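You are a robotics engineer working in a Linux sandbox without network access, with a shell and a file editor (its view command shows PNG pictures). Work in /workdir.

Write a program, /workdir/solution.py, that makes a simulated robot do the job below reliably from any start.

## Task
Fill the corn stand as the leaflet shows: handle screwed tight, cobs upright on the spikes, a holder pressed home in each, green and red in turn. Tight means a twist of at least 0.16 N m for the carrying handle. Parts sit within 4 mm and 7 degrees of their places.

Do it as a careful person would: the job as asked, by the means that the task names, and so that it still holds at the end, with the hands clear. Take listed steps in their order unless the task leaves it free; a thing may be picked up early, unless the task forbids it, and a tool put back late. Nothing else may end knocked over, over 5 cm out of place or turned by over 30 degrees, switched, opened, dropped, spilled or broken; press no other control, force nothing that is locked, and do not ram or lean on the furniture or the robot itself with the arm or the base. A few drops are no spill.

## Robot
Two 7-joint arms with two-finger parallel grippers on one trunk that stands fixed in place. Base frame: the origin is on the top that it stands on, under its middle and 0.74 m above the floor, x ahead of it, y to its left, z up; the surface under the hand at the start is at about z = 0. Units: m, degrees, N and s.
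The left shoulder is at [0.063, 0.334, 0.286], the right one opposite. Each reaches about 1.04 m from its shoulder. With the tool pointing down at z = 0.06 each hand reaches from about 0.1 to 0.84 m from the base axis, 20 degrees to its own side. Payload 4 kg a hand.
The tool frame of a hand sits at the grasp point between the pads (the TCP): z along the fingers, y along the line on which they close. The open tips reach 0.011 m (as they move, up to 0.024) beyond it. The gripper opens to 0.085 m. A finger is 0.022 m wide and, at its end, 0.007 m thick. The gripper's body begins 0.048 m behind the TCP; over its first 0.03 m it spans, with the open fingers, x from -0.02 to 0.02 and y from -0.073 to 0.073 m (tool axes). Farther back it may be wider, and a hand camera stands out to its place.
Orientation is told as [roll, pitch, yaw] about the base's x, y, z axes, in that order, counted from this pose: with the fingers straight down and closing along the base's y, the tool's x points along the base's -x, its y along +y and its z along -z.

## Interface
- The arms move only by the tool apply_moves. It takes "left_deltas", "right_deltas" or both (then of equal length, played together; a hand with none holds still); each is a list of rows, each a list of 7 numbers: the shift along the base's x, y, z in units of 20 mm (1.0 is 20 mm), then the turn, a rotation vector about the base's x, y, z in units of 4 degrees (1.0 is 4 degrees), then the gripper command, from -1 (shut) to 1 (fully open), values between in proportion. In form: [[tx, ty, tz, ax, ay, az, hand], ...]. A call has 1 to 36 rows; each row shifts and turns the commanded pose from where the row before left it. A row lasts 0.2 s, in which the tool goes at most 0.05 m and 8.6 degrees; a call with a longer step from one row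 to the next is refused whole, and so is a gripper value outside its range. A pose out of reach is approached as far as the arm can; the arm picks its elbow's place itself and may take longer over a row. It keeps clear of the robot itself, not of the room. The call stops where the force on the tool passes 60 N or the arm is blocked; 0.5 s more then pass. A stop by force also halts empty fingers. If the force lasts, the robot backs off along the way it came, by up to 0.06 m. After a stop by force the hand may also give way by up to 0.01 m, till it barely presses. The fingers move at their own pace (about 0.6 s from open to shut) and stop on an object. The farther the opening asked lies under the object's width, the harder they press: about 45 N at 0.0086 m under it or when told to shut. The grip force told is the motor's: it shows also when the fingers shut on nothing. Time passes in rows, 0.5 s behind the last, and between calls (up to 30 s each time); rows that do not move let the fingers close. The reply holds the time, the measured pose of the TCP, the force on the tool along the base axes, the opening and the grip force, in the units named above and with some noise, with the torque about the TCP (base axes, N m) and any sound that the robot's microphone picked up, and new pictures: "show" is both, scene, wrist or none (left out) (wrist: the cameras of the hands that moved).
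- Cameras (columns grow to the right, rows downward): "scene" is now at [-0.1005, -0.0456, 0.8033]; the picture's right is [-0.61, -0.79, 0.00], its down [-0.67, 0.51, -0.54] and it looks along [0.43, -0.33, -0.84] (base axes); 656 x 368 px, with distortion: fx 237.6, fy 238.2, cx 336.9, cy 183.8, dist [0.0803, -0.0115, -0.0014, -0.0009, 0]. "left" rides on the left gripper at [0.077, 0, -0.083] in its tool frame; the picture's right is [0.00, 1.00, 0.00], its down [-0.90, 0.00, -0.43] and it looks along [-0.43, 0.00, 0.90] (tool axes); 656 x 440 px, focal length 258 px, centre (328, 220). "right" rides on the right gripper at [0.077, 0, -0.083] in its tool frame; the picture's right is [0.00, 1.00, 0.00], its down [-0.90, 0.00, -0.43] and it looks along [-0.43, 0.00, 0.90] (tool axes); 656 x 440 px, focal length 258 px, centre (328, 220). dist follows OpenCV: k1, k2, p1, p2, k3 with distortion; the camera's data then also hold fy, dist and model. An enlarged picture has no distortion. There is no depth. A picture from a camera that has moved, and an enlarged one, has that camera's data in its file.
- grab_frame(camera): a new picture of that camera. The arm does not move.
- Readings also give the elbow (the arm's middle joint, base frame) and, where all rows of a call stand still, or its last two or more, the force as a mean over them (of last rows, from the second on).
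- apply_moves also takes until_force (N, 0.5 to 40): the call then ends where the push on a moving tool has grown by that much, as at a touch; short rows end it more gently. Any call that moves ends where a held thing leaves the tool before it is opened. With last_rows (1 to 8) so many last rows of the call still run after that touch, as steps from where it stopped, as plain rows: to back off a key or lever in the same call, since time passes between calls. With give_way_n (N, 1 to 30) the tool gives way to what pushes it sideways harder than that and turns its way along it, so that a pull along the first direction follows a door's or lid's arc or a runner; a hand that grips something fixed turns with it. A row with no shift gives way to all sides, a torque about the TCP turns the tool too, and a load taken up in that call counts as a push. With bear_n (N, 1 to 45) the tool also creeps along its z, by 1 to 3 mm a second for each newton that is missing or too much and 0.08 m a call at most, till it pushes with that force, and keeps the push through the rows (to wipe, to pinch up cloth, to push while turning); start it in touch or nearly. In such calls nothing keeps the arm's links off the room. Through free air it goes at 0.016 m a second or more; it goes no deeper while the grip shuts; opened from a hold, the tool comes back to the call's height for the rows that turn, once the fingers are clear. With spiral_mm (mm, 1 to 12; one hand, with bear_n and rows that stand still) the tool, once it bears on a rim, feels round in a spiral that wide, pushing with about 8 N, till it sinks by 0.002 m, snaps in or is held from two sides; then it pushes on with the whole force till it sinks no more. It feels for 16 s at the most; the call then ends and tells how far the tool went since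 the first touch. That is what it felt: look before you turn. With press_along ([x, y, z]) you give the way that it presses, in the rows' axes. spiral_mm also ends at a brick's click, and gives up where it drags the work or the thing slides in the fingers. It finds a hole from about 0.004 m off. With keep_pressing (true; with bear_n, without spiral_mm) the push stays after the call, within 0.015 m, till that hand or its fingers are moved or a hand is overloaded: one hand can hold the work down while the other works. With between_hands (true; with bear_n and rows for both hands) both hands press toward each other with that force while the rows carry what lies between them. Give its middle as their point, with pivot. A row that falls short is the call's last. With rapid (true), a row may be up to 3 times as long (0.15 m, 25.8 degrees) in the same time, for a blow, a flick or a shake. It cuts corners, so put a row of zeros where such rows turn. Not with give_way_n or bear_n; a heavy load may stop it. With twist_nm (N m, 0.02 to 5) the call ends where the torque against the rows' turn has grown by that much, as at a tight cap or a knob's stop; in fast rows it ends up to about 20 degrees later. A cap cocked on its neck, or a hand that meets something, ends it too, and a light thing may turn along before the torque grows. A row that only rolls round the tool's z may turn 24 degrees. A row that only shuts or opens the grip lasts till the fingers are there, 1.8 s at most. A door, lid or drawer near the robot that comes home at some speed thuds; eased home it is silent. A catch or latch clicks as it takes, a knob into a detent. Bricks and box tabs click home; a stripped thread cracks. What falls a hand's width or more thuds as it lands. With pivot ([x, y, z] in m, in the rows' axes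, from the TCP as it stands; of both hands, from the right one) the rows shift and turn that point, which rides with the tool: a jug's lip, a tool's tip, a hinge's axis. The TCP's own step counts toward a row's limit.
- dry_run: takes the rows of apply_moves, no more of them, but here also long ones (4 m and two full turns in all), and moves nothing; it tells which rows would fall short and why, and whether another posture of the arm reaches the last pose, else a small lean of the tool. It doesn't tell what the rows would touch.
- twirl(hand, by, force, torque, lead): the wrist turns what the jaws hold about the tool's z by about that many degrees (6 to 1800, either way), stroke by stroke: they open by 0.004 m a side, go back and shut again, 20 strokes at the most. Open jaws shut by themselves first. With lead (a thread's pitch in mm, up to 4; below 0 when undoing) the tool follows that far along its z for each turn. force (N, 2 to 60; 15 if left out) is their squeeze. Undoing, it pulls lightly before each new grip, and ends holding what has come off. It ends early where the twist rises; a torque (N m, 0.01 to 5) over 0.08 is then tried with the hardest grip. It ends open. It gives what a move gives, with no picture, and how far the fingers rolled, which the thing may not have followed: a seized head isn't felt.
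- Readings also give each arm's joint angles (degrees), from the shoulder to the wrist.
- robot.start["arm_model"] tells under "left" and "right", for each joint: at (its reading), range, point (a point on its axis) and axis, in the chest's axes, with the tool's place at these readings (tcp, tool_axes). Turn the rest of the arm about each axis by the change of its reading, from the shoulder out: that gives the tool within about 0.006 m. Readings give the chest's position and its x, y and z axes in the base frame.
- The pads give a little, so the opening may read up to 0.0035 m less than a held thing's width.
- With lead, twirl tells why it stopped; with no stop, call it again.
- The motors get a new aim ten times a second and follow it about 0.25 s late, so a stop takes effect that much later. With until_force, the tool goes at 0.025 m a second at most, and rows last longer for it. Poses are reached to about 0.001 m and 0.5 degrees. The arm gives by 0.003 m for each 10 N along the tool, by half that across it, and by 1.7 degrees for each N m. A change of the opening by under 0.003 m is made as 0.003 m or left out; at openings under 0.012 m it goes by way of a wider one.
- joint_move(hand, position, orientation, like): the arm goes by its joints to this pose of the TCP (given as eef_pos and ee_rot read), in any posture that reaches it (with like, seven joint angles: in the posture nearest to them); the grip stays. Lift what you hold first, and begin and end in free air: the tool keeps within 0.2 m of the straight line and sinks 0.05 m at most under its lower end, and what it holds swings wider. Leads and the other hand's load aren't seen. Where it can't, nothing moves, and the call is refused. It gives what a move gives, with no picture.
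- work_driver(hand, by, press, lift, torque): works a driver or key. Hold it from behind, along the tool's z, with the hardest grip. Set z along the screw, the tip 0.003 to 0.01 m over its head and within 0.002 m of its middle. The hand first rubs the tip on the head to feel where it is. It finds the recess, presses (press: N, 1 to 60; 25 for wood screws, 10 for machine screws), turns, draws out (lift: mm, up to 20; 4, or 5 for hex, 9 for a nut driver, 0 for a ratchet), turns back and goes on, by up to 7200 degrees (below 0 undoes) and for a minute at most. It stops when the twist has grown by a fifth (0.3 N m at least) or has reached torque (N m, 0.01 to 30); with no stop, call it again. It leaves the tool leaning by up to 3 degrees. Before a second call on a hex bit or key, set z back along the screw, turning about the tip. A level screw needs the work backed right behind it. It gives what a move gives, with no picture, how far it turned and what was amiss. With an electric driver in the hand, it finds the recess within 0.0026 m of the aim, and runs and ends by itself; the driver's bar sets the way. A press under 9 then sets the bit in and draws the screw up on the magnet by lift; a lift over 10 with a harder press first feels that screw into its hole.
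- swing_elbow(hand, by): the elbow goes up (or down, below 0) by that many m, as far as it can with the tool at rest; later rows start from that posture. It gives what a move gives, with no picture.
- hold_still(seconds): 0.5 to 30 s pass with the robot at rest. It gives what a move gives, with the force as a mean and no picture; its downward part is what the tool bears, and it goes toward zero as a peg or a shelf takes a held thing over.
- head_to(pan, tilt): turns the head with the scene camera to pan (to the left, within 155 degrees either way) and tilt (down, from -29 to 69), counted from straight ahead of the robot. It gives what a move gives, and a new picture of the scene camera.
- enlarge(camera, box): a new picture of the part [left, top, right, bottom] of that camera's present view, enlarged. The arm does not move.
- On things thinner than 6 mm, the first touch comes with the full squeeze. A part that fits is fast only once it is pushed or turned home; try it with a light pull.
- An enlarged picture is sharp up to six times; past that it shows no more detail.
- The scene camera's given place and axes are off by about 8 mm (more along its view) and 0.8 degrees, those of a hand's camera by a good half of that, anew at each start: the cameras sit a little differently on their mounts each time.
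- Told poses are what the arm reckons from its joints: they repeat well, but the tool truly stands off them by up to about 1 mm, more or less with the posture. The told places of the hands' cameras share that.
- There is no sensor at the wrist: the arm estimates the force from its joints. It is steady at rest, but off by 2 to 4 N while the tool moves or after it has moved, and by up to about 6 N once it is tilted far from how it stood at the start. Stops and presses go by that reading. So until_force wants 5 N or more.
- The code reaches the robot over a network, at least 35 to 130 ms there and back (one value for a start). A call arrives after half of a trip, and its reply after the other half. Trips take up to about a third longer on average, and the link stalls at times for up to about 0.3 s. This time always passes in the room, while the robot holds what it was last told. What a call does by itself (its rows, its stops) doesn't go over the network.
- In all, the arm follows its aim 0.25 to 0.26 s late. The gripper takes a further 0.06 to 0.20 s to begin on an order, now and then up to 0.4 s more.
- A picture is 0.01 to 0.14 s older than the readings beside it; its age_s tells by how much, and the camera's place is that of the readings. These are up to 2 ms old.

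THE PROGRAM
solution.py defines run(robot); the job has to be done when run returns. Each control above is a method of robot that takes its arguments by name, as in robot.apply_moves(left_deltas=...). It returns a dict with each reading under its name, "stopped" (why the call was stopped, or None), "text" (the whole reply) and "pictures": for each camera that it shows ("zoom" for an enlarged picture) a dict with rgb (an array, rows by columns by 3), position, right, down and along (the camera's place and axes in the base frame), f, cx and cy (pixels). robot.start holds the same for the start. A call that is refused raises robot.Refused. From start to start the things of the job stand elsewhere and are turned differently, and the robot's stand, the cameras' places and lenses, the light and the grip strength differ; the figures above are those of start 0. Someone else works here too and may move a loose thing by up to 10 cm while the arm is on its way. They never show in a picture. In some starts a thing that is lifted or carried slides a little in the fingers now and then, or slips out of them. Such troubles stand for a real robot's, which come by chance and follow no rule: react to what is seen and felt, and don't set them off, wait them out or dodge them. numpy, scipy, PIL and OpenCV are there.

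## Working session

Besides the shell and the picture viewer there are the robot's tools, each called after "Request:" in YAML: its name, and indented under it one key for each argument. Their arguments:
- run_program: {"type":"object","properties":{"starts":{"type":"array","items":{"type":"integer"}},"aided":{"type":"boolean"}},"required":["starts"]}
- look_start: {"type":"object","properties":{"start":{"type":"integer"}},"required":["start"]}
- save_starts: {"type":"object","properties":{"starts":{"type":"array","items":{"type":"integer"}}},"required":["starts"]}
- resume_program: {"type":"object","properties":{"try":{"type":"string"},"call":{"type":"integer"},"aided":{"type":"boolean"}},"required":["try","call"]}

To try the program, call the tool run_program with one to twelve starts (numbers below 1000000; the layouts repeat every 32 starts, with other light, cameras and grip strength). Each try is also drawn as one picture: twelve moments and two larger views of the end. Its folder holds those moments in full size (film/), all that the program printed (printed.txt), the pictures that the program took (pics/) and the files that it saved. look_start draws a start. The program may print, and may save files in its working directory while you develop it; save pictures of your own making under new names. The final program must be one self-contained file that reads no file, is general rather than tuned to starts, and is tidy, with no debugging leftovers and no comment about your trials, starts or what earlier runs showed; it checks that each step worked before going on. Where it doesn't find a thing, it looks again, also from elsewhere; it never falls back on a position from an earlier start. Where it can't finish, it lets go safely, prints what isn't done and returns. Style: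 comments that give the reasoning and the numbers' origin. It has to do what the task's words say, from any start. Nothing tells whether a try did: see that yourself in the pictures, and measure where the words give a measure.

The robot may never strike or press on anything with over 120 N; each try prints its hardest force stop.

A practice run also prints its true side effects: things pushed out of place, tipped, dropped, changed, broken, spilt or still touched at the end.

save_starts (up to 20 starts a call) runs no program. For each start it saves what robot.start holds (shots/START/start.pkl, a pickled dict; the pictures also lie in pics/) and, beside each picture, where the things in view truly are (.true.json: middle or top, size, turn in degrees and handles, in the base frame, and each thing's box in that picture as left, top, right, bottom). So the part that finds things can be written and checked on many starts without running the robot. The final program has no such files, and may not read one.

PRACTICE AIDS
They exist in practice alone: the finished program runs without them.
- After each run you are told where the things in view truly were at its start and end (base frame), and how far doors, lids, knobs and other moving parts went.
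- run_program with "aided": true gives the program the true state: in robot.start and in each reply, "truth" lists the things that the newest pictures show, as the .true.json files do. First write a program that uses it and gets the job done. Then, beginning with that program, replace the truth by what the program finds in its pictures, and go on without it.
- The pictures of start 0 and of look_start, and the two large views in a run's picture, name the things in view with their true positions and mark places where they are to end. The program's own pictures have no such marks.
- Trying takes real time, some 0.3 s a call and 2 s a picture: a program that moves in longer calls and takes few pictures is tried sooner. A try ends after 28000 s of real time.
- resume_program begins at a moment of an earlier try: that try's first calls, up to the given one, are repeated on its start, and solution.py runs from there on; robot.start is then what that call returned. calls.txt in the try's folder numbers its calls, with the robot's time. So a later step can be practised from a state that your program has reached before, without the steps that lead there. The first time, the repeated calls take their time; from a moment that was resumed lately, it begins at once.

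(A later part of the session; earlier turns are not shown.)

```bash
cd /workdir; cat src/a_head.py src/b_arm.py
```

```text
"""Fill the corn stand: screw in the handle, set eight cobs on the spikes, press a holder into each.

The right arm does all the work, seen through its own hand camera; the left one is parked.

1. Survey the top, calibrate the hand camera on the stand's spikes, and map the parts and what
   the arm must keep off (walls, leaflets, tray, block).
2. Move each part in the same way: look, plan grasp and seat together, look again from just over
   it, lift, measure how it sits in the fingers and where the seat is, press it in, look at the
   result. A part that is lost or has moved is searched for and taken again.
3. Holders lie on their sides. They are taken with the hand leaning one way and pressed in with
   it leaning the other way; one that lies awkwardly is first laid down on a free spot.

Units are m, degrees and N. A pose is a 4 x 4 matrix in the base frame.
"""
import itertools
from collections import namedtuple
from contextlib import suppress
from dataclasses import dataclass, replace
from functools import cached_property, lru_cache

import cv2
import numpy as np
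from scipy import ndimage
from scipy.optimize import differential_evolution, least_squares
from scipy.spatial.transform import Rotation

# ---------------------------------------------------------------------------------------------
# The kit. Its sizes are measured in enlarged pictures. Each part is a body of revolution, given
# as (radius, height over its foot); a holder's foot is the underside of its flange.
# ---------------------------------------------------------------------------------------------
HOLDER_SHAPE = ((0.0108, 0.0), (0.0108, 0.003), (0.0066, 0.005), (0.0078, 0.012),
                (0.0078, 0.029), (0.0035, 0.0343))
SHAPES = {
    "handle": ((0.011, 0.0), (0.011, 0.013), (0.006, 0.019), (0.006, 0.113), (0.009, 0.113),
               (0.0157, 0.121), (0.0157, 0.146), (0.009, 0.153)),
    "cob": ((0.0225, 0.0), (0.0198, 0.0667), (0.0122, 0.068)),
    "green": HOLDER_SHAPE,
    "red": HOLDER_SHAPE,
}
COLOURS = ("green", "red")
CORE_RADIUS, COB_HEIGHT = SHAPES["cob"][-1]     # the core is the pale disc round a cob's bore
PIN_LENGTH = 0.016
PLATE_TOP, RIM_INSIDE = 0.008, 0.1072
SPIKE_RING, SPIKE_TOP = 0.078, 0.039
HUB_TOP, THREAD_PITCH_MM = 0.016, 1.25          # the handle is screwed down onto the hub
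BLOCK_PEG = np.array([0.055, 0.0, 0.024])       # the handle waits on it; from the block's middle
BLOCK_HOLES = np.array([(x, 0.045 * y, 0.024) for x in (-0.01, -0.06) for y in np.arange(-1.5, 2)])
BELLY = {"handle": 0.1335, "cob": 0.034, "green": 0.017, "red": 0.017}  # middle of the body
LYING_SLOPE = {"handle": 2.0, "cob": -2.0, "green": -7.0, "red": -7.0}   # from foot to top

# The larger things are rectangles of these half sizes, grown by a radius, with the heights of
# their edges and floors. A leaflet stands at 60 degrees, hence its slant.
Form = namedtuple("Form", "half radius height floor slant", defaults=[0.0])
FORMS = {
    "stand": Form((0.0, 0.0), 0.110, 0.014, PLATE_TOP),
    "tray": Form((0.110, 0.082), 0.025, 0.014, 0.004),
    "block": Form((0.085, 0.095), 0.0, 0.024, 0.024),
    "leaflet": Form((0.001, 0.210), 0.0, 0.260, 0.0, slant=0.577),
}

EX, EY, UP = np.eye(3)
STILL = np.zeros(3)
TOOL_DOWN = np.diag([-1.0, 1.0, -1.0])      # the tool's axes at roll = pitch = yaw = 0


class Trouble(Exception):
    """A step did not work; the caller looks again and retries."""


class Rethink(Trouble):
    """A closer look has spoilt the plan, but nothing was touched and the map is sound."""


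def needed(result, what):
    if not result:
        raise Trouble("found no " + what)
    return result


# ---------------------------------------------------------------------------------------------
# Geometry
# ---------------------------------------------------------------------------------------------
def norm(v):
    return np.linalg.norm(v, axis=-1)


def unit(v):
    return v / np.maximum(norm(v), 1e-12)[..., None]


def heading(degrees):
    a = np.radians(degrees)
    return np.stack([np.cos(a), np.sin(a), np.zeros_like(a)], axis=-1)


def bearing(v):
    return np.degrees(np.arctan2(v[..., 1], v[..., 0]))


def wrap(degrees, period=360.0):
    return (degrees + period / 2) % period - period / 2


def angle_between(a, b):
    return np.degrees(np.arccos(np.clip(a @ b, -1.0, 1.0)))


def turn(axis, degrees):
    return cv2.Rodrigues(np.asarray(axis, float) * np.radians(degrees))[0]


def at_height(point, z):
    return np.array([point[0], point[1], z])


def make_pose(rotation, position):
    pose = np.eye(4)
    pose[:3, :3], pose[:3, 3] = rotation, position
    return pose


def turn_about(point, rotation, shift):
    """The motion that turns things about a point and shifts them."""
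    return make_pose(rotation, point + shift - rotation @ point)


def transform(pose, points):
    return points @ pose[:3, :3].T + pose[:3, 3]


def shifted(pose, offset):
    return make_pose(pose[:3, :3], pose[:3, 3] + offset)


def difference(a, b):
    """The shift and the rotation vector (degrees) that lead from pose a to pose b."""
    rotation = Rotation.from_matrix(b[:3, :3] @ a[:3, :3].T)
    return b[:3, 3] - a[:3, 3], rotation.as_rotvec(degrees=True)


def leaning(camera_side, lean=0.0):
    """Tool axes with the camera toward that bearing and the fingers swung up toward it by lean."""
    return turn(UP, camera_side + 180.0) @ turn(EY, lean) @ TOOL_DOWN


def square_to(axis):
    """Two directions that are square to an axis and to each other."""
    u = unit(np.cross(axis, EX if abs(axis[0]) < 0.7 else EY))
    return np.array([u, np.cross(axis, u)])


def rings(shape, foot, axis, count=24):
    """Points round each circle of a body of revolution: (circles, count, 3)."""
    spokes = heading(np.arange(count) * 360.0 / count)[:, :2] @ square_to(axis)
    return np.array([foot + height * axis + radius * spokes for radius, height in shape])


@dataclass(eq=False)
class Part:
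    kind: str
    foot: np.ndarray
    axis: np.ndarray            # from the foot to the top
    match: float = 0.0          # how well its outline fitted the picture, 0 to 1
    examined: bool = False      # whether it was seen from close by, and from several sides

    @property
    def shape(self):
        return SHAPES[self.kind]

    @property
    def top(self):
        return self.foot + self.shape[-1][1] * self.axis

    @property
    def middle(self):
        return (self.foot + self.top) / 2

    @property
    def belly(self):
        return self.foot + BELLY[self.kind] * self.axis

    @property
    def lowest(self):
        return self.surface()[..., 2].min()

    @property
    def nose(self):
        """The end that meets the seat first."""
        return self.foot - (PIN_LENGTH if self.kind in COLOURS else 0.0) * self.axis

    @property
    def radius(self):
        return max(radius for radius, _ in self.shape)

    @property
    def upright(self):
        return self.axis[2] > 0.8

    def moved(self, pose):
        return replace(self, foot=transform(pose, self.foot), axis=pose[:3, :3] @ self.axis)

    def either_way(self):
        """The part and, if it lies, the one turned end for end that may be mistaken for it."""
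        turned = self.moved(turn_about(self.belly, turn(UP, 180), np.zeros(3)))
        return [self] if self.upright else [self, turned]

    def surface(self):
        return rings(self.shape, self.foot, self.axis)

    def points(self):
        radii, heights = np.transpose(self.shape)
        levels = np.linspace(0.0, heights[-1], 8)
        shape = zip(np.interp(levels, heights, radii), levels)
        return np.vstack([rings(shape, self.foot, self.axis, 12).reshape(-1, 3), self.nose])

    def prism(self):
        span = self.top - self.nose
        height = max(self.top[2], self.foot[2]) + self.radius * norm(self.axis[:2])
        return prism((self.top + self.nose) / 2, height, self.radius,
                     (norm(span[:2]) / 2, 0.0), bearing(span))


@dataclass(eq=False)
class Slab:
    """The stand, the cobs' tray, the handle's block or a leaflet."""
    kind: str
    pose: np.ndarray
    match: float = 0.0

    @property
    def middle(self):
        return self.pose[:3, 3]

    def moved(self, pose):
        return replace(self, pose=pose @ self.pose)

    def surface(self):
        form = FORMS[self.kind]
        spokes = heading(np.arange(1.5, 360.0, 3.0))
        edge = np.sign(spokes) * (*form.half, 0.0) + form.radius * spokes
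        return transform(self.pose, np.array([edge, edge + form.height * (UP + form.slant * EX)]))

    def prisms(self):
        """Its floor, and its rim of 4 mm."""
        form, yaw = FORMS[self.kind], bearing(self.pose[:3, 0])
        return [prism(self.middle, form.floor, form.radius, form.half, yaw),
                prism(self.middle, form.height, form.radius, form.half, yaw, wall=0.004)]

    def covers(self, point):
        return footprint_distance(self.prisms()[0], point).item() < 0


def resting(kind, point, floor, direction=None):
    """A part on a floor with its belly over a point: upright, or lying toward a direction."""
    if direction is None:
        return Part(kind, at_height(point, floor), UP)
    axis = turn(np.cross(heading(direction), UP), LYING_SLOPE[kind]) @ heading(direction)
    return Part(kind, at_height(point - BELLY[kind] * axis, floor + SHAPES[kind][0][0]), axis)


# An obstacle that stands on the top: a rectangle grown by a radius, up to a height. It leans along
# its first axis by slant for each unit of height, and is hollow behind its wall.
Prism = namedtuple("Prism", "x y cos sin half_u half_v radius slant wall height")


def prism(centre, height, radius=0.0, half=(0.0, 0.0), yaw=0.0, slant=0.0, wall=np.inf):
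    return Prism(*centre[:2], *heading(yaw)[:2], *half, radius, slant, wall, height)


def footprint_distance(prisms, points):
    """Signed level distance of each point from each prism's outline: (prisms, points)."""
    x, y, cos, sin, half_u, half_v, radius, slant, wall, _ = np.atleast_2d(prisms).T[:, :, None]
    px, py, pz = np.reshape(points, (-1, 3)).T
    u = np.abs((px - x) * cos + (py - y) * sin - slant * pz) - half_u
    v = np.abs((py - y) * cos - (px - x) * sin) - half_v
    outside = corner_distance(u, v) - radius
    return np.maximum(outside, -outside - wall)


def prism_distance(prisms, points):
    """Signed distance of each point from each prism: (prisms, points)."""
    above = np.reshape(points, (-1, 3))[:, 2] - np.atleast_2d(prisms)[:, -1:]
    return corner_distance(footprint_distance(prisms, points), above)


def corner_distance(u, v):
    """Signed distance from the quadrant in which u and v are both negative."""
    outside = np.sqrt(np.maximum(u, 0) ** 2 + np.maximum(v, 0) ** 2)
    return outside + np.minimum(np.maximum(u, v), 0)


# ---------------------------------------------------------------------------------------------
# The hand and the arm
# ---------------------------------------------------------------------------------------------
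FULLY_OPEN = 0.085
PAD_HALF = 0.011
CAMERA_AT = np.array([0.077, 0.0, -0.083])      # nominal, in the tool frame


def tip_reach(opening):
    """How far the tips reach past the TCP: they ride on 57.5 mm links, 11 mm when fully open."""
    return np.sqrt(0.0575 ** 2 - (opening / 2 - 0.0055) ** 2) - 0.033


def hand_solids(opening):
    """The hand as convex solids in the tool frame, measured in side views of the other hand.

    Each solid lies between two rectangles, given as (x from, x to, y from, y to, z).
    """
    gap, tip = opening / 2, tip_reach(opening)

    def box(x0, x1, y0, y1, z0, z1):
        return (x0, x1, y0, y1, z0), (x0, x1, y0, y1, z1)

    finger = [
        box(-PAD_HALF, PAD_HALF, gap, gap + 0.007, tip, tip - 0.038),
        box(-PAD_HALF, PAD_HALF, gap + 0.002, gap + 0.0135, tip - 0.005, tip - 0.040),
        box(-0.0145, 0.0145, gap + 0.001, gap + 0.032, tip - 0.040, tip - 0.058),
        ((-0.02, 0.02, gap + 0.001, gap + 0.015, tip - 0.044), (-0.02, 0.02, 0.006, 0.02, -0.08)),
        ((-0.016, 0.016, gap + 0.015, gap + 0.034, tip - 0.044),
         (-0.018, 0.018, 0.048, 0.066 + gap / 6, -0.065)),
        box(-0.018, 0.018, 0.040, 0.066 + gap / 6, -0.065, -0.092),
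    ]
    mirrored = [tuple((x0, x1, -y1, -y0, z) for x0, x1, y0, y1, z in solid) for solid in finger]
    return finger + mirrored + [
        ((-0.02, 0.02, -0.022, 0.022, -0.047), (-0.02, 0.02, -0.048, 0.048, -0.080)),  # palm
        box(-0.056, -0.030, -0.020, 0.020, -0.077, -0.117),     # box on the back of the hand
        box(0.062, 0.099, -0.015, 0.015, -0.079, -0.116),       # camera
        box(0.035, 0.081, -0.047, 0.047, -0.137, -0.161),       # ledge over the camera
    ]


def solid_points(solid, spacing):
    """Points on the surface of one of the hand's solids."""
    near, far = np.array(solid)
    sizes = near[1] - near[0], near[3] - near[2], near[4] - far[4]
    steps = [np.linspace(0, 1, int(np.ceil(size / spacing)) + 1) for size in sizes]
    grid = np.array(list(itertools.product(*steps)))
    u, v, w = grid[((grid == 0) | (grid == 1)).any(axis=1)].T
    x0, x1, y0, y1, z = (near + w[:, None] * (far - near)).T
    return np.stack([x0 + u * (x1 - x0), y0 + v * (y1 - y0), z], axis=1)


@lru_cache(maxsize=None)
def hand_points(opening_mm):
    """The hand's surface. No part fits between the points, nor, at the fingertips, a rim."""
    solids = [solid_points(solid, 0.0045 if solid[0][1] == PAD_HALF else 0.012)
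              for solid in hand_solids(opening_mm / 1000)]
    barrel = [(0.039, -back) for back in np.arange(0.095, 0.25, 0.02)]
    return np.vstack(solids + [rings(barrel, np.zeros(3), UP, 16).reshape(-1, 3)])


def swept(opening, width):
    """Points that the ends of the pads pass as they shut from an opening on a width."""
    x, side, gap, back = np.meshgrid(np.linspace(-PAD_HALF, PAD_HALF, 6), (-1, 1),
                                     np.linspace(width, opening, 6), (0.0, 0.005, 0.01))
    return np.stack([x, side * gap / 2, tip_reach(gap) - back], axis=-1).reshape(-1, 3)


class Kinematics:
    """The right arm with its elbow straight up: a turret, two links and a ball wrist.

    The joints' sideways offsets cancel to about 1 mm, which is ample for choosing postures.
    """

    def __init__(self, start):
        model = start["arm_model"]["right"]
        points, axes = np.array(model["point"]), np.array(model["axis"])
        self.shoulder = at_height(points[0], points[1][2]) + start["chest position"]
        self.upper = abs((points[3] - points[1]) @ axes[2])
        self.fore = abs((points[5] - points[3]) @ axes[4])
        self.hand = abs((model["tcp"] - points[5]) @ axes[6])
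        # Keep off the stops: the arm's own choice of elbow differs by a few degrees.
        margin = np.array([10.0, 5.0, 0.0, 3.0, 10.0, 5.0, 10.0])
        self.low, self.high = np.transpose(model["range"]) + [margin, -margin]
        self.low[3] = 20.0      # a straighter elbow follows a line badly

    def forward(self, q):
        """The tool's pose, the elbow and the wrist at these joint angles."""
        upper = turn(UP, q[0]) @ turn(EY, q[1])
        fore = upper @ turn(UP, -q[2]) @ turn(EY, q[3])
        tool = fore @ turn(UP, -q[4]) @ turn(EY, q[5]) @ turn(UP, 180.0 - q[6])
        elbow = self.shoulder + self.upper * upper[:, 2]
        wrist = elbow + self.fore * fore[:, 2]
        return make_pose(tool, wrist + self.hand * tool[:, 2]), elbow, wrist

    def track(self, start, goal):
        """Points that the TCP passes while the joints turn evenly from one posture to another."""
        return np.array([self.forward(q)[0][:3, 3] for q in np.linspace(start, goal, 9)])

    def postures(self, pose):
        """The joint angles that reach a pose: at most two, with the wrist bent either way."""
        wrist = pose[:3, 3] - self.hand * pose[:3, 2] - self.shoulder
        cos = (wrist @ wrist - self.upper ** 2 - self.fore ** 2) / (2 * self.upper * self.fore)
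        if abs(cos) >= 1:
            return []
        bend = np.arccos(cos)
        inner = np.arctan2(self.fore * np.sin(bend), self.upper + self.fore * cos)
        pan = bearing(wrist)
        lift, bend = np.degrees([np.arctan2(norm(wrist[:2]), wrist[2]) - inner, bend])
        rest = (turn(UP, pan) @ turn(EY, lift + bend)).T @ pose[:3, :3]
        roll, pitch = -bearing(rest[:, 2]), angle_between(rest[:, 2], UP)
        spin = bearing(rest[2])
        both = wrap(np.array([[pan, lift, 0.0, bend, roll, pitch, spin],
                              [pan, lift, 0.0, bend, roll + 180, -pitch, spin + 180]]))
        return [q for q in both if self.spare(q) >= 0]

    def spare(self, q):
        """By how many degrees the nearest joint keeps off its limit."""
        return np.minimum(q - self.low, self.high - q).min()

    @staticmethod
    def freedom(q):
        """Degrees from the postures in which the arm can't turn the tool every way, and may jerk.

        A straight wrist loses one turn. Swinging the elbow makes up for it, unless the upper arm
        stands straight up or the forearm is rolled by a right angle.
        """
        return np.hypot(q[..., 5], q[..., 1] * np.cos(np.radians(q[..., 4])))

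    def continued(self, q, pose):
        """The posture in which a short straight move from q to the pose ends, or None."""
        for other in self.postures(pose):
            if np.abs(other - q).max() < 50:
                return other
        return None


class Arm:
    """Motion commands for one hand. It keeps the commanded pose, since rows add to that."""

    def __init__(self, robot, side):
        self.robot, self.side = robot, side
        self.reading = robot.start
        self.aim = self.pose
        self.jaws = self.opening
        self.snapped = False    # whether a push fit was heard to go home

    @property
    def pose(self):
        angles = Rotation.from_euler("xyz", self.reading[self.side + "_ee_rot"], degrees=True)
        return make_pose(angles.as_matrix() @ TOOL_DOWN, self.reading[self.side + "_eef_pos"])

    @property
    def joints(self):
        return np.array(self.reading[self.side + "_joint angles"])

    @property
    def opening(self):
        return self.reading[self.side + "_opening"]

    @property
    def force(self):
        return np.array(self.reading[self.side + "_ft_force"])

    def rows(self, shift, spin, count, **options):
        """Play equal rows that make up a shift and a turn; gives why they stopped, if they did."""
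        grip = np.clip(2 * self.jaws / FULLY_OPEN - 1, -1, 1)
        row = [float(v) for v in (*(shift / count / 0.02), *(spin / count / 4), grip)]
        self.reading = self.robot.apply_moves(**{self.side + "_deltas": [row] * count}, **options)
        self.snapped |= "snap" in self.reading["text"]
        return self.reading["stopped"]

    def line(self, goal, step=0.03, **options):
        """Go straight to a pose, by step a row; gives why the arm stopped short, if it did."""
        shift, spin = difference(self.aim, goal)
        count = int(np.clip(np.ceil(max(norm(shift) / step, norm(spin) / 8.0)), 1, 36))
        stopped = self.rows(shift, spin, count, **options)
        if not stopped:
            self.aim = goal
        elif "row's line" in stopped:
            way = unit(shift)
            self.aim = shifted(goal, way * (difference(goal, self.pose)[0] @ way))
        else:
            self.aim = self.pose
        return stopped

    def grip(self, opening):
        self.jaws = opening
        self.rows(STILL, STILL, 1)

    def swing(self, goal, posture):
        """Go to a pose by the joints; gives why the arm stopped short, if it did."""
        # A hair's turn keeps a level tool off the pole of the roll, pitch, yaw angles.
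        angles = Rotation.from_matrix(goal[:3, :3] @ turn(EY, 1e-3) @ TOOL_DOWN)
        self.reading = self.robot.joint_move(
            hand=self.side, position=goal[:3, 3].tolist(),
            orientation=angles.as_euler("xyz", degrees=True).tolist(), like=posture.tolist())
        self.aim = self.pose if self.reading["stopped"] else goal
        return self.reading["stopped"]
```

```bash
cd /workdir; cat src/e_plan.py
```

```text
# ---------------------------------------------------------------------------------------------
# Planning
# ---------------------------------------------------------------------------------------------
RISE = 0.09         # the hand comes and goes straight from this high: a cob then clears the others
SKIM = 0.001        # the least height of a fingertip over the floor; poses are good to 1 mm
END_TO_END = 0.75   # sine of the skew beyond which jaws hold a part's ends instead of turning it
WIDTH = {"handle": 0.0314, "cob": 0.042, "green": 0.0156, "red": 0.0156}

# A pose in which the hand works, with its opening, how much it is disliked, the width that it is to
# shut on, if any, and the joint angles at RISE over it.
Stop = namedtuple("Stop", "pose opening cost width posture", defaults=[None, None])
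DETOUR = 2.0        # putting a part down on the way costs as much as a gap of 4 mm round the hand
BARRED = 30.0       # more than any usable stop costs
HANGING = np.array([0.0, 8.0, 0.0, 92.0, 0.0, 80.0, 0.0])       # the tool down, 0.34 m up
TUCKED = (-14.0, 0.0, 132.0)    # the wrist high and close in, with room to bend over the other way


def cost_of(stop):
    return stop.cost if stop else np.inf


def barred(margin):
    """The cost that rules out a stop whose margin is used up; its slope leads a search back."""
    return BARRED - 1000 * margin if margin < 0 else 0.0


def pinch(rotation, point, width, inset, edge=0.0):
    """The pose that has a point between the pads, inset behind the tips and edge along its x."""
    return make_pose(rotation, point - rotation @ [edge, 0.0, tip_reach(width) - inset])


def over_floor(pose, floor, width, opening):
    """The pose, raised till the fingertips clear the floor all the way from open to shut."""
    corners = np.array([(x, side * (gap / 2 + 0.007), tip_reach(gap)) for x in (-PAD_HALF, PAD_HALF)
                        for side in (-1, 1) for gap in (width, opening)])
    return shifted(pose, max(floor + SKIM - transform(pose, corners)[:, 2].min(), 0.0) * UP)


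def lying_grasp(part, rotation, opening):
    """The pose that takes a lying part across its body."""
    width = WIDTH[part.kind]
    if part.kind in COLOURS:
        # A corner of the pads goes 7 mm past the axis, and their edge stays 7 mm from the foot:
        # pads that caught the wider flange would let the holder swivel.
        along = rotation[:, 2] @ part.axis
        down = unit(rotation[:, 2] - along * part.axis)
        square = rotation[:, 2] @ down
        corner = 0.007 + (2 * PAD_HALF * square if along < 0 else 0.0137 * along / square)
        pose = pinch(rotation, part.foot + corner * part.axis + 0.007 * down, width, 0.0,
                     np.sign(rotation[:, 0] @ down) * PAD_HALF)
    else:
        height = 0.05 if part.kind == "cob" else BELLY["handle"]
        pose = pinch(rotation, part.foot + height * part.axis, width, 0.012)
    return over_floor(pose, part.lowest, width, opening)


def seating_grasps(part):
    """The grasps from which a part can be set down upright."""
    width = WIDTH[part.kind]
    opening = width + 0.016
    if not part.upright:
        # What the hand does not lean here, it must lean at the seat; a third here suits both.
        return [Stop(lying_grasp(part, leaning(bearing(part.axis), -lean), opening), opening,
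                     abs(lean - 33) / 12, width) for lean in range(10, 51, 5)]
    # The pads cover the part's top end. Only a hand straight over the handle can screw it in.
    height, inset, leans = {
        "handle": (BELLY["handle"], 0.019, [0]),
        "cob": (0.053, 0.015, [0, 20, -20, 35, 50, 65]),
    }.get(part.kind, (0.023, 0.011, [0, 20, 40]))
    point = part.foot + height * part.axis
    # One that is propped up aslant is best taken so that it leans along the pads.
    return [Stop(pinch(leaning(side, lean), point, width, inset), opening,
                 abs(lean - 5) / 20 + 10 * abs(heading(side + 90) @ part.axis), width)
            for lean in leans for side in range(0, 360, 15)]


def shifting_grasp(part, skew, lean, roll=0.0, along=0.0, edge=0.0, inset=0.012):
    """A grasp that is only good for laying a lying part down elsewhere.

    The hand is turned by skew from closing across it. The pads take it at its belly or toward an
    end of its body (along, -1 to 1); turned nearly along it, they take it end to end.
    """
    side = bearing(part.axis) + skew
    rotation = turn(heading(side), roll) @ leaning(side, lean)
    radii, heights = np.transpose(part.shape)
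    length, askew = norm(part.top - part.nose), abs(part.axis @ rotation[:, 1])
    if askew > END_TO_END:
        touched, width = np.array([part.nose, part.top]), min(length, FULLY_OPEN)
    else:
        height = np.interp(along, (-1, 0, 1), (0.008, BELLY[part.kind], heights[-1] - 0.008))
        touched = np.array([part.foot + height * part.axis])
        width = 2 * np.interp(height, heights, radii)
    centre = touched.mean(axis=0)
    # The jaws have to clear as much of the part as they come down beside.
    points = np.vstack([*part.surface(), part.points()]) - centre
    across = points[np.abs(points @ heading(side)) < 0.025] @ rotation[:, 1]
    opening = np.ptp(across) + 0.007
    if opening > FULLY_OPEN:
        return None
    centre += rotation[:, 1] * (across.max() + across.min()) / 2
    pose = over_floor(pinch(rotation, centre, width, inset, edge), part.lowest, width, opening)
    # How far inside their outline the pads touch it. A cob's broad ends are hard to miss.
    x, _, z = transform(np.linalg.inv(pose), touched).T
    bite = min(PAD_HALF - np.abs(x).max(), tip_reach(width) - z.max())
    bite += 0.008 * (part.kind == "cob" and askew > END_TO_END)
    # Shutting jaws swing the ends of a part that lies askew to them.
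    cost = (abs(lean) / 30 + abs(roll) / 8 + abs(along) + 50 * length * askew
            + 4 * ramp(bite, 0.007, 0.002) ** 2)
    return Stop(pose, opening, cost + barred(bite - 0.002), width)


def setting(held, foot, side):
    """The pose that has the held part upright at a place, with the camera toward a bearing."""
    rotation = leaning(side, np.degrees(np.arctan2(held.axis[0], -held.axis[2])))
    return make_pose(rotation, foot - rotation @ held.foot)


class Planner:
    """Chooses grasps, postures and ways that the arm reaches and that keep off the room."""

    def __init__(self, kinematics, room):
        self.kinematics, self.room = kinematics, room
        self.failures = 0       # of the step in hand; they make the choice stray from the best
        self.knacks = []        # what searches for a grasp have found; tried before a new search

    def clearance(self, obstacles, q, opening, held=None):
        """The least gap between the obstacles and the hand, what it holds and the forearm."""
        pose, elbow, wrist = self.kinematics.forward(q)
        spine = np.linspace(pose[:3, 3], wrist, 8)
        gap = prism_distance(obstacles, np.linspace(wrist, elbow, 6)).min() - 0.07
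        local = hand_points(round(opening * 1000))
        if held:
            local = np.vstack([local, held.points()])
            spine = np.vstack([spine, transform(pose, held.nose)])
        points = transform(pose, local)
        near = obstacles[prism_distance(obstacles, spine).min(axis=1) < 0.14]
        gaps = prism_distance(near, points).min(axis=0, initial=0.04)
        # The fingertips may skim the table. The rest needs a berth that grows with its distance
        # from them, as errors of angle do.
        distance = norm(local - 0.02 * UP)
        gaps = np.minimum(gaps, points[:, 2] + 0.01) - 0.04 * np.maximum(distance - 0.03, 0)
        return min(gap, gaps.min())

    def priced(self, stop, obstacles, rise=RISE):
        """The stop in each posture that reaches it from above, dearer if it is tight or cramped."""
        for q in self.kinematics.postures(stop.pose):
            above = self.kinematics.continued(q, shifted(stop.pose, rise * UP))
            # With the wrist nearly straight, the tool can't follow a line.
            if above is None or min(abs(q[5]), abs(above[5])) < 10 or q[5] * above[5] < 0:
                continue
            gap = min(self.clearance(obstacles, at, stop.opening) for at in (q, above))
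            if stop.width:      # the pads mustn't take a rim or a spike along with the part
                sweep = transform(stop.pose, swept(stop.opening, stop.width))
                gap = min(gap, prism_distance(obstacles, sweep).min())
            spare = min(self.kinematics.spare(q), self.kinematics.spare(above))
            cost = stop.cost + 6 * ramp(gap, 0.010, 0.0) ** 2 + ramp(spare, 10, 0)
            yield stop._replace(cost=cost + barred(gap - 0.0005), posture=above)

    def usable(self, stop, obstacles, rise=RISE):
        return [way for way in self.priced(stop, obstacles, rise) if way.cost < BARRED]

    def best(self, stops, joints):
        """The cheapest stop, counting the way to it, or None."""
        def price(stop):
            return (stop.cost + np.abs(stop.posture - joints).max() / 120
                    + max(self.failures - 1, 0) * chance.random())

        chance = np.random.default_rng(self.failures)
        return min(stops, key=price, default=None)

    def choose(self, stops, obstacles, joints, rise=RISE):
        """The best of these stops that is usable, or None."""
        ways = []
        for stop in sorted(stops, key=cost_of):
            if stop.cost < min(map(cost_of, ways), default=np.inf) + 2:
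                ways += self.usable(stop, obstacles, rise)
        return self.best(ways, joints)

    def set_down(self, held, foot, joints, obstacles):
        """How to set a held part upright at a place and let go of it, or None."""
        stops = [Stop(setting(held, foot, side), WIDTH[held.kind] + 0.010, 0.0)
                 for side in range(0, 360, 10)]
        return self.choose(stops, obstacles, joints)

    def take(self, part, foot, joints):
        """How to take a part so that it can be set upright at a place, or None."""
        obstacles = self.room.obstacles(part)
        endings, options = {}, []
        for grasp in seating_grasps(part):
            for stop in self.usable(grasp, obstacles):
                held = part.moved(np.linalg.inv(stop.pose))
                lean = round(held.axis[0], 2)
                if lean not in endings:
                    endings[lean] = self.set_down(held, foot, joints, obstacles)
                if endings[lean]:
                    options.append(stop._replace(cost=stop.cost + endings[lean].cost))
        return self.best(options, joints)

    def difficulty(self, seat, filled=None):
        """What it costs to fill a seat among the filled ones, with a part that lies quite free."""
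        part = resting(seat[0], np.zeros(3), 0.0, 0.0 if seat[0] in COLOURS else None)
        obstacles, least = self.room.obstacles(None, filled), np.inf
        for cost, pose in sorted({g.cost: g.pose for g in seating_grasps(part)}.items()):
            if cost < least:
                stop = self.set_down(part.moved(np.linalg.inv(pose)), self.room.seated(seat).foot,
                                     HANGING, obstacles)
                least = min(least, cost + cost_of(stop))
        return least

    def order(self, seats):
        """The order in which to fill seats: last is the one that its neighbours hinder least."""
        rest, order = list(seats), []
        while rest:
            order.insert(0, min(rest, key=lambda seat: self.difficulty(
                seat, [other for other in rest if other != seat] + self.room.filled)))
            rest.remove(order[0])
        return order

    def awkwardness(self, part, filled=None):
        """The cost of the best grasp from which a part could be seated."""
        obstacles = self.room.obstacles(part, filled)
        return cost_of(self.choose(seating_grasps(part), obstacles, HANGING))

    def shifting(self, part, joints, filled=None, thorough=True):
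        """How to take a part in any way at all, or None. A holder can't be stood elsewhere."""
        def price(values):
            grasp = shifting_grasp(part, *values)
            return min(map(cost_of, self.priced(grasp, obstacles) if grasp else []), default=999)

        def best_of(choices):
            grasps = [shifting_grasp(part, *values) for values in choices]
            return self.choose(filter(None, grasps), obstacles, joints)

        obstacles = self.room.obstacles(part, filled)
        if part.upright:
            return self.choose(seating_grasps(part) * (part.kind not in COLOURS), obstacles, joints)
        plain = itertools.product((0, 180), range(-45, 46, 15))
        stop = best_of([*plain, *self.knacks[-4:]])
        # Wedged against something, it leaves the hand only a few narrow ways. Seek them out.
        for skew in (0, 180, 90, 270):
            if thorough and cost_of(stop) > 4:
                bounds = [(skew - 50, skew + 50), (-60, 60), (-20, 20), (-1, 1), (-0.012, 0.012),
                          (0.0, 0.016)]
                self.knacks.append(differential_evolution(price, bounds, popsize=5, maxiter=20,
                                                          polish=False, seed=self.failures).x)
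                stop = min(stop, best_of(self.knacks[-1:]), key=cost_of)
        return stop

    def hems_in(self, seat, part):
        """Whether filling a seat would make it hard to get at a lying part that is free now."""
        def effort(filled):
            direct = self.awkwardness(part, filled)
            if direct < DETOUR:
                return direct
            plain = self.shifting(part, HANGING, filled, thorough=False)
            return min(direct, DETOUR + cost_of(plain))

        if part.upright or norm(part.middle - self.room.seated(seat).foot) > 0.2:
            return False
        later = effort(self.room.filled + [seat])
        return (later > 2 * DETOUR and later >= effort(self.room.filled) + 0.5
                and bool(self.shifting(part, HANGING)))

    def lay_down(self, part, grasp, joints):
        """Where to lay a part, as it lay in this grasp, so that it is easy to seat; or None."""
        obstacles, options = self.room.obstacles(), []
        below = at_height(part.middle, part.lowest)
        for spot, yaw in itertools.product(self.room.free_spots()[:12], range(0, 360, 30)):
            motion = turn_about(below, turn(UP, yaw), spot - below)
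            stops = self.usable(grasp._replace(pose=motion @ grasp.pose, cost=0.0), obstacles)
            later = self.awkwardness(part.moved(motion), ALL_SEATS) if stops else np.inf
            options += [stop._replace(cost=stop.cost + 2 * later) for stop in stops if later < 3]
        return self.best(options, joints)

    def viewpoint(self, point, joints, held, sides=range(0, 360, 30), slant=0.0, distance=0.36):
        """Where to look down on a point, so that it shows well above the fingers, or None."""
        stops = []
        for side, extra in itertools.product(sides, (0, 10, -10, 20, -20, 30)):
            rotation = leaning(side, slant + extra + 10)
            eye = point - distance * leaning(side, slant + extra)[:, 2]
            stops.append(Stop(make_pose(rotation, eye - rotation @ CAMERA_AT), FULLY_OPEN,
                              abs(extra) / 10))
        obstacles = self.room.obstacles()
        ways = [way for stop in stops for way in self.usable(stop, obstacles, 0.0)
                if self.clearance(obstacles, way.posture, FULLY_OPEN, held) > 0.015]
        return self.best(ways, joints)

    def route(self, start, goal, opening, held):
        """Postures that lead from one to the other clear of the room: direct, or by higher ones."""
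        def raised(q, height):
            pose = self.kinematics.forward(q)[0]
            above = self.kinematics.continued(q, shifted(pose, height * UP))
            return [] if above is None else [above]

        def high(q):
            tucked = np.array([q[0], *TUCKED, *q[4:]])
            return [[top] for top in (*np.linspace(q, tucked, 5)[1:], (q[0], *HANGING[1:6], q[6]))]

        @lru_cache(maxsize=None)
        def effort(a, b):
            # Seconds at 20 degrees a second; a part is carried by a short and low way, too.
            length = norm(np.diff(self.kinematics.track(a, b), axis=0)).sum()
            locked = ramp(self.kinematics.freedom(np.linspace(a, b, 90)).min(), 7, 2)
            return 0.5 + np.abs(np.subtract(b, a)).max() / 20 + 20 * (length * bool(held) + locked)

        @lru_cache(maxsize=None)
        def clear(a, b, berth):
            path = np.linspace(a, b, int(np.abs(np.subtract(b, a)).max() / 3) + 2)
            return all(self.clearance(obstacles, q, opening, held) > berth for q in path)

        obstacles = self.room.obstacles()
        ends = min(self.clearance(obstacles, q, opening, held) for q in (start, goal))
        leaving, arriving = ([[], raised(q, 0.07), raised(q, 0.15)]
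                             + [raised(q, 0.07) + top for top in high(q)] for q in (start, goal))
        middle = (start + goal) / 2
        unrolled = middle * [1, 1, 1, 1, 0, 0, 1]       # the safest place to straighten the wrist
        between = [[], *high(middle), [unrolled], *high(unrolled)]
        ways = [list(map(tuple, (start, *a, *b, *c[::-1], goal)))
                for a, b, c in itertools.product(leaving, between, arriving)]
        ways.sort(key=lambda way: sum(map(effort, way, way[1:])))
        for berth, way in itertools.product(np.minimum((0.02, 0.004), ends - 0.003), ways):
            steps = list(zip(way, way[1:]))
            if all(clear(a, b, berth) for a, b in steps):
                return [q for a, b in steps for q in self.legs(np.array(a), np.array(b))]
        raise Trouble("no clear way for the arm")

    def legs(self, start, goal):
        """Halve a move by the joints till it neither bulges nor sags more than the robot allows."""
        track = self.kinematics.track(start, goal)
        bulge = norm(track - np.linspace(track[0], track[-1], len(track))).max()
        if bulge < 0.12 and track[:, 2].min() > track[[0, -1], 2].min() - 0.025:
            return [goal]
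        return self.legs(start, (start + goal) / 2) + self.legs((start + goal) / 2, goal)
```

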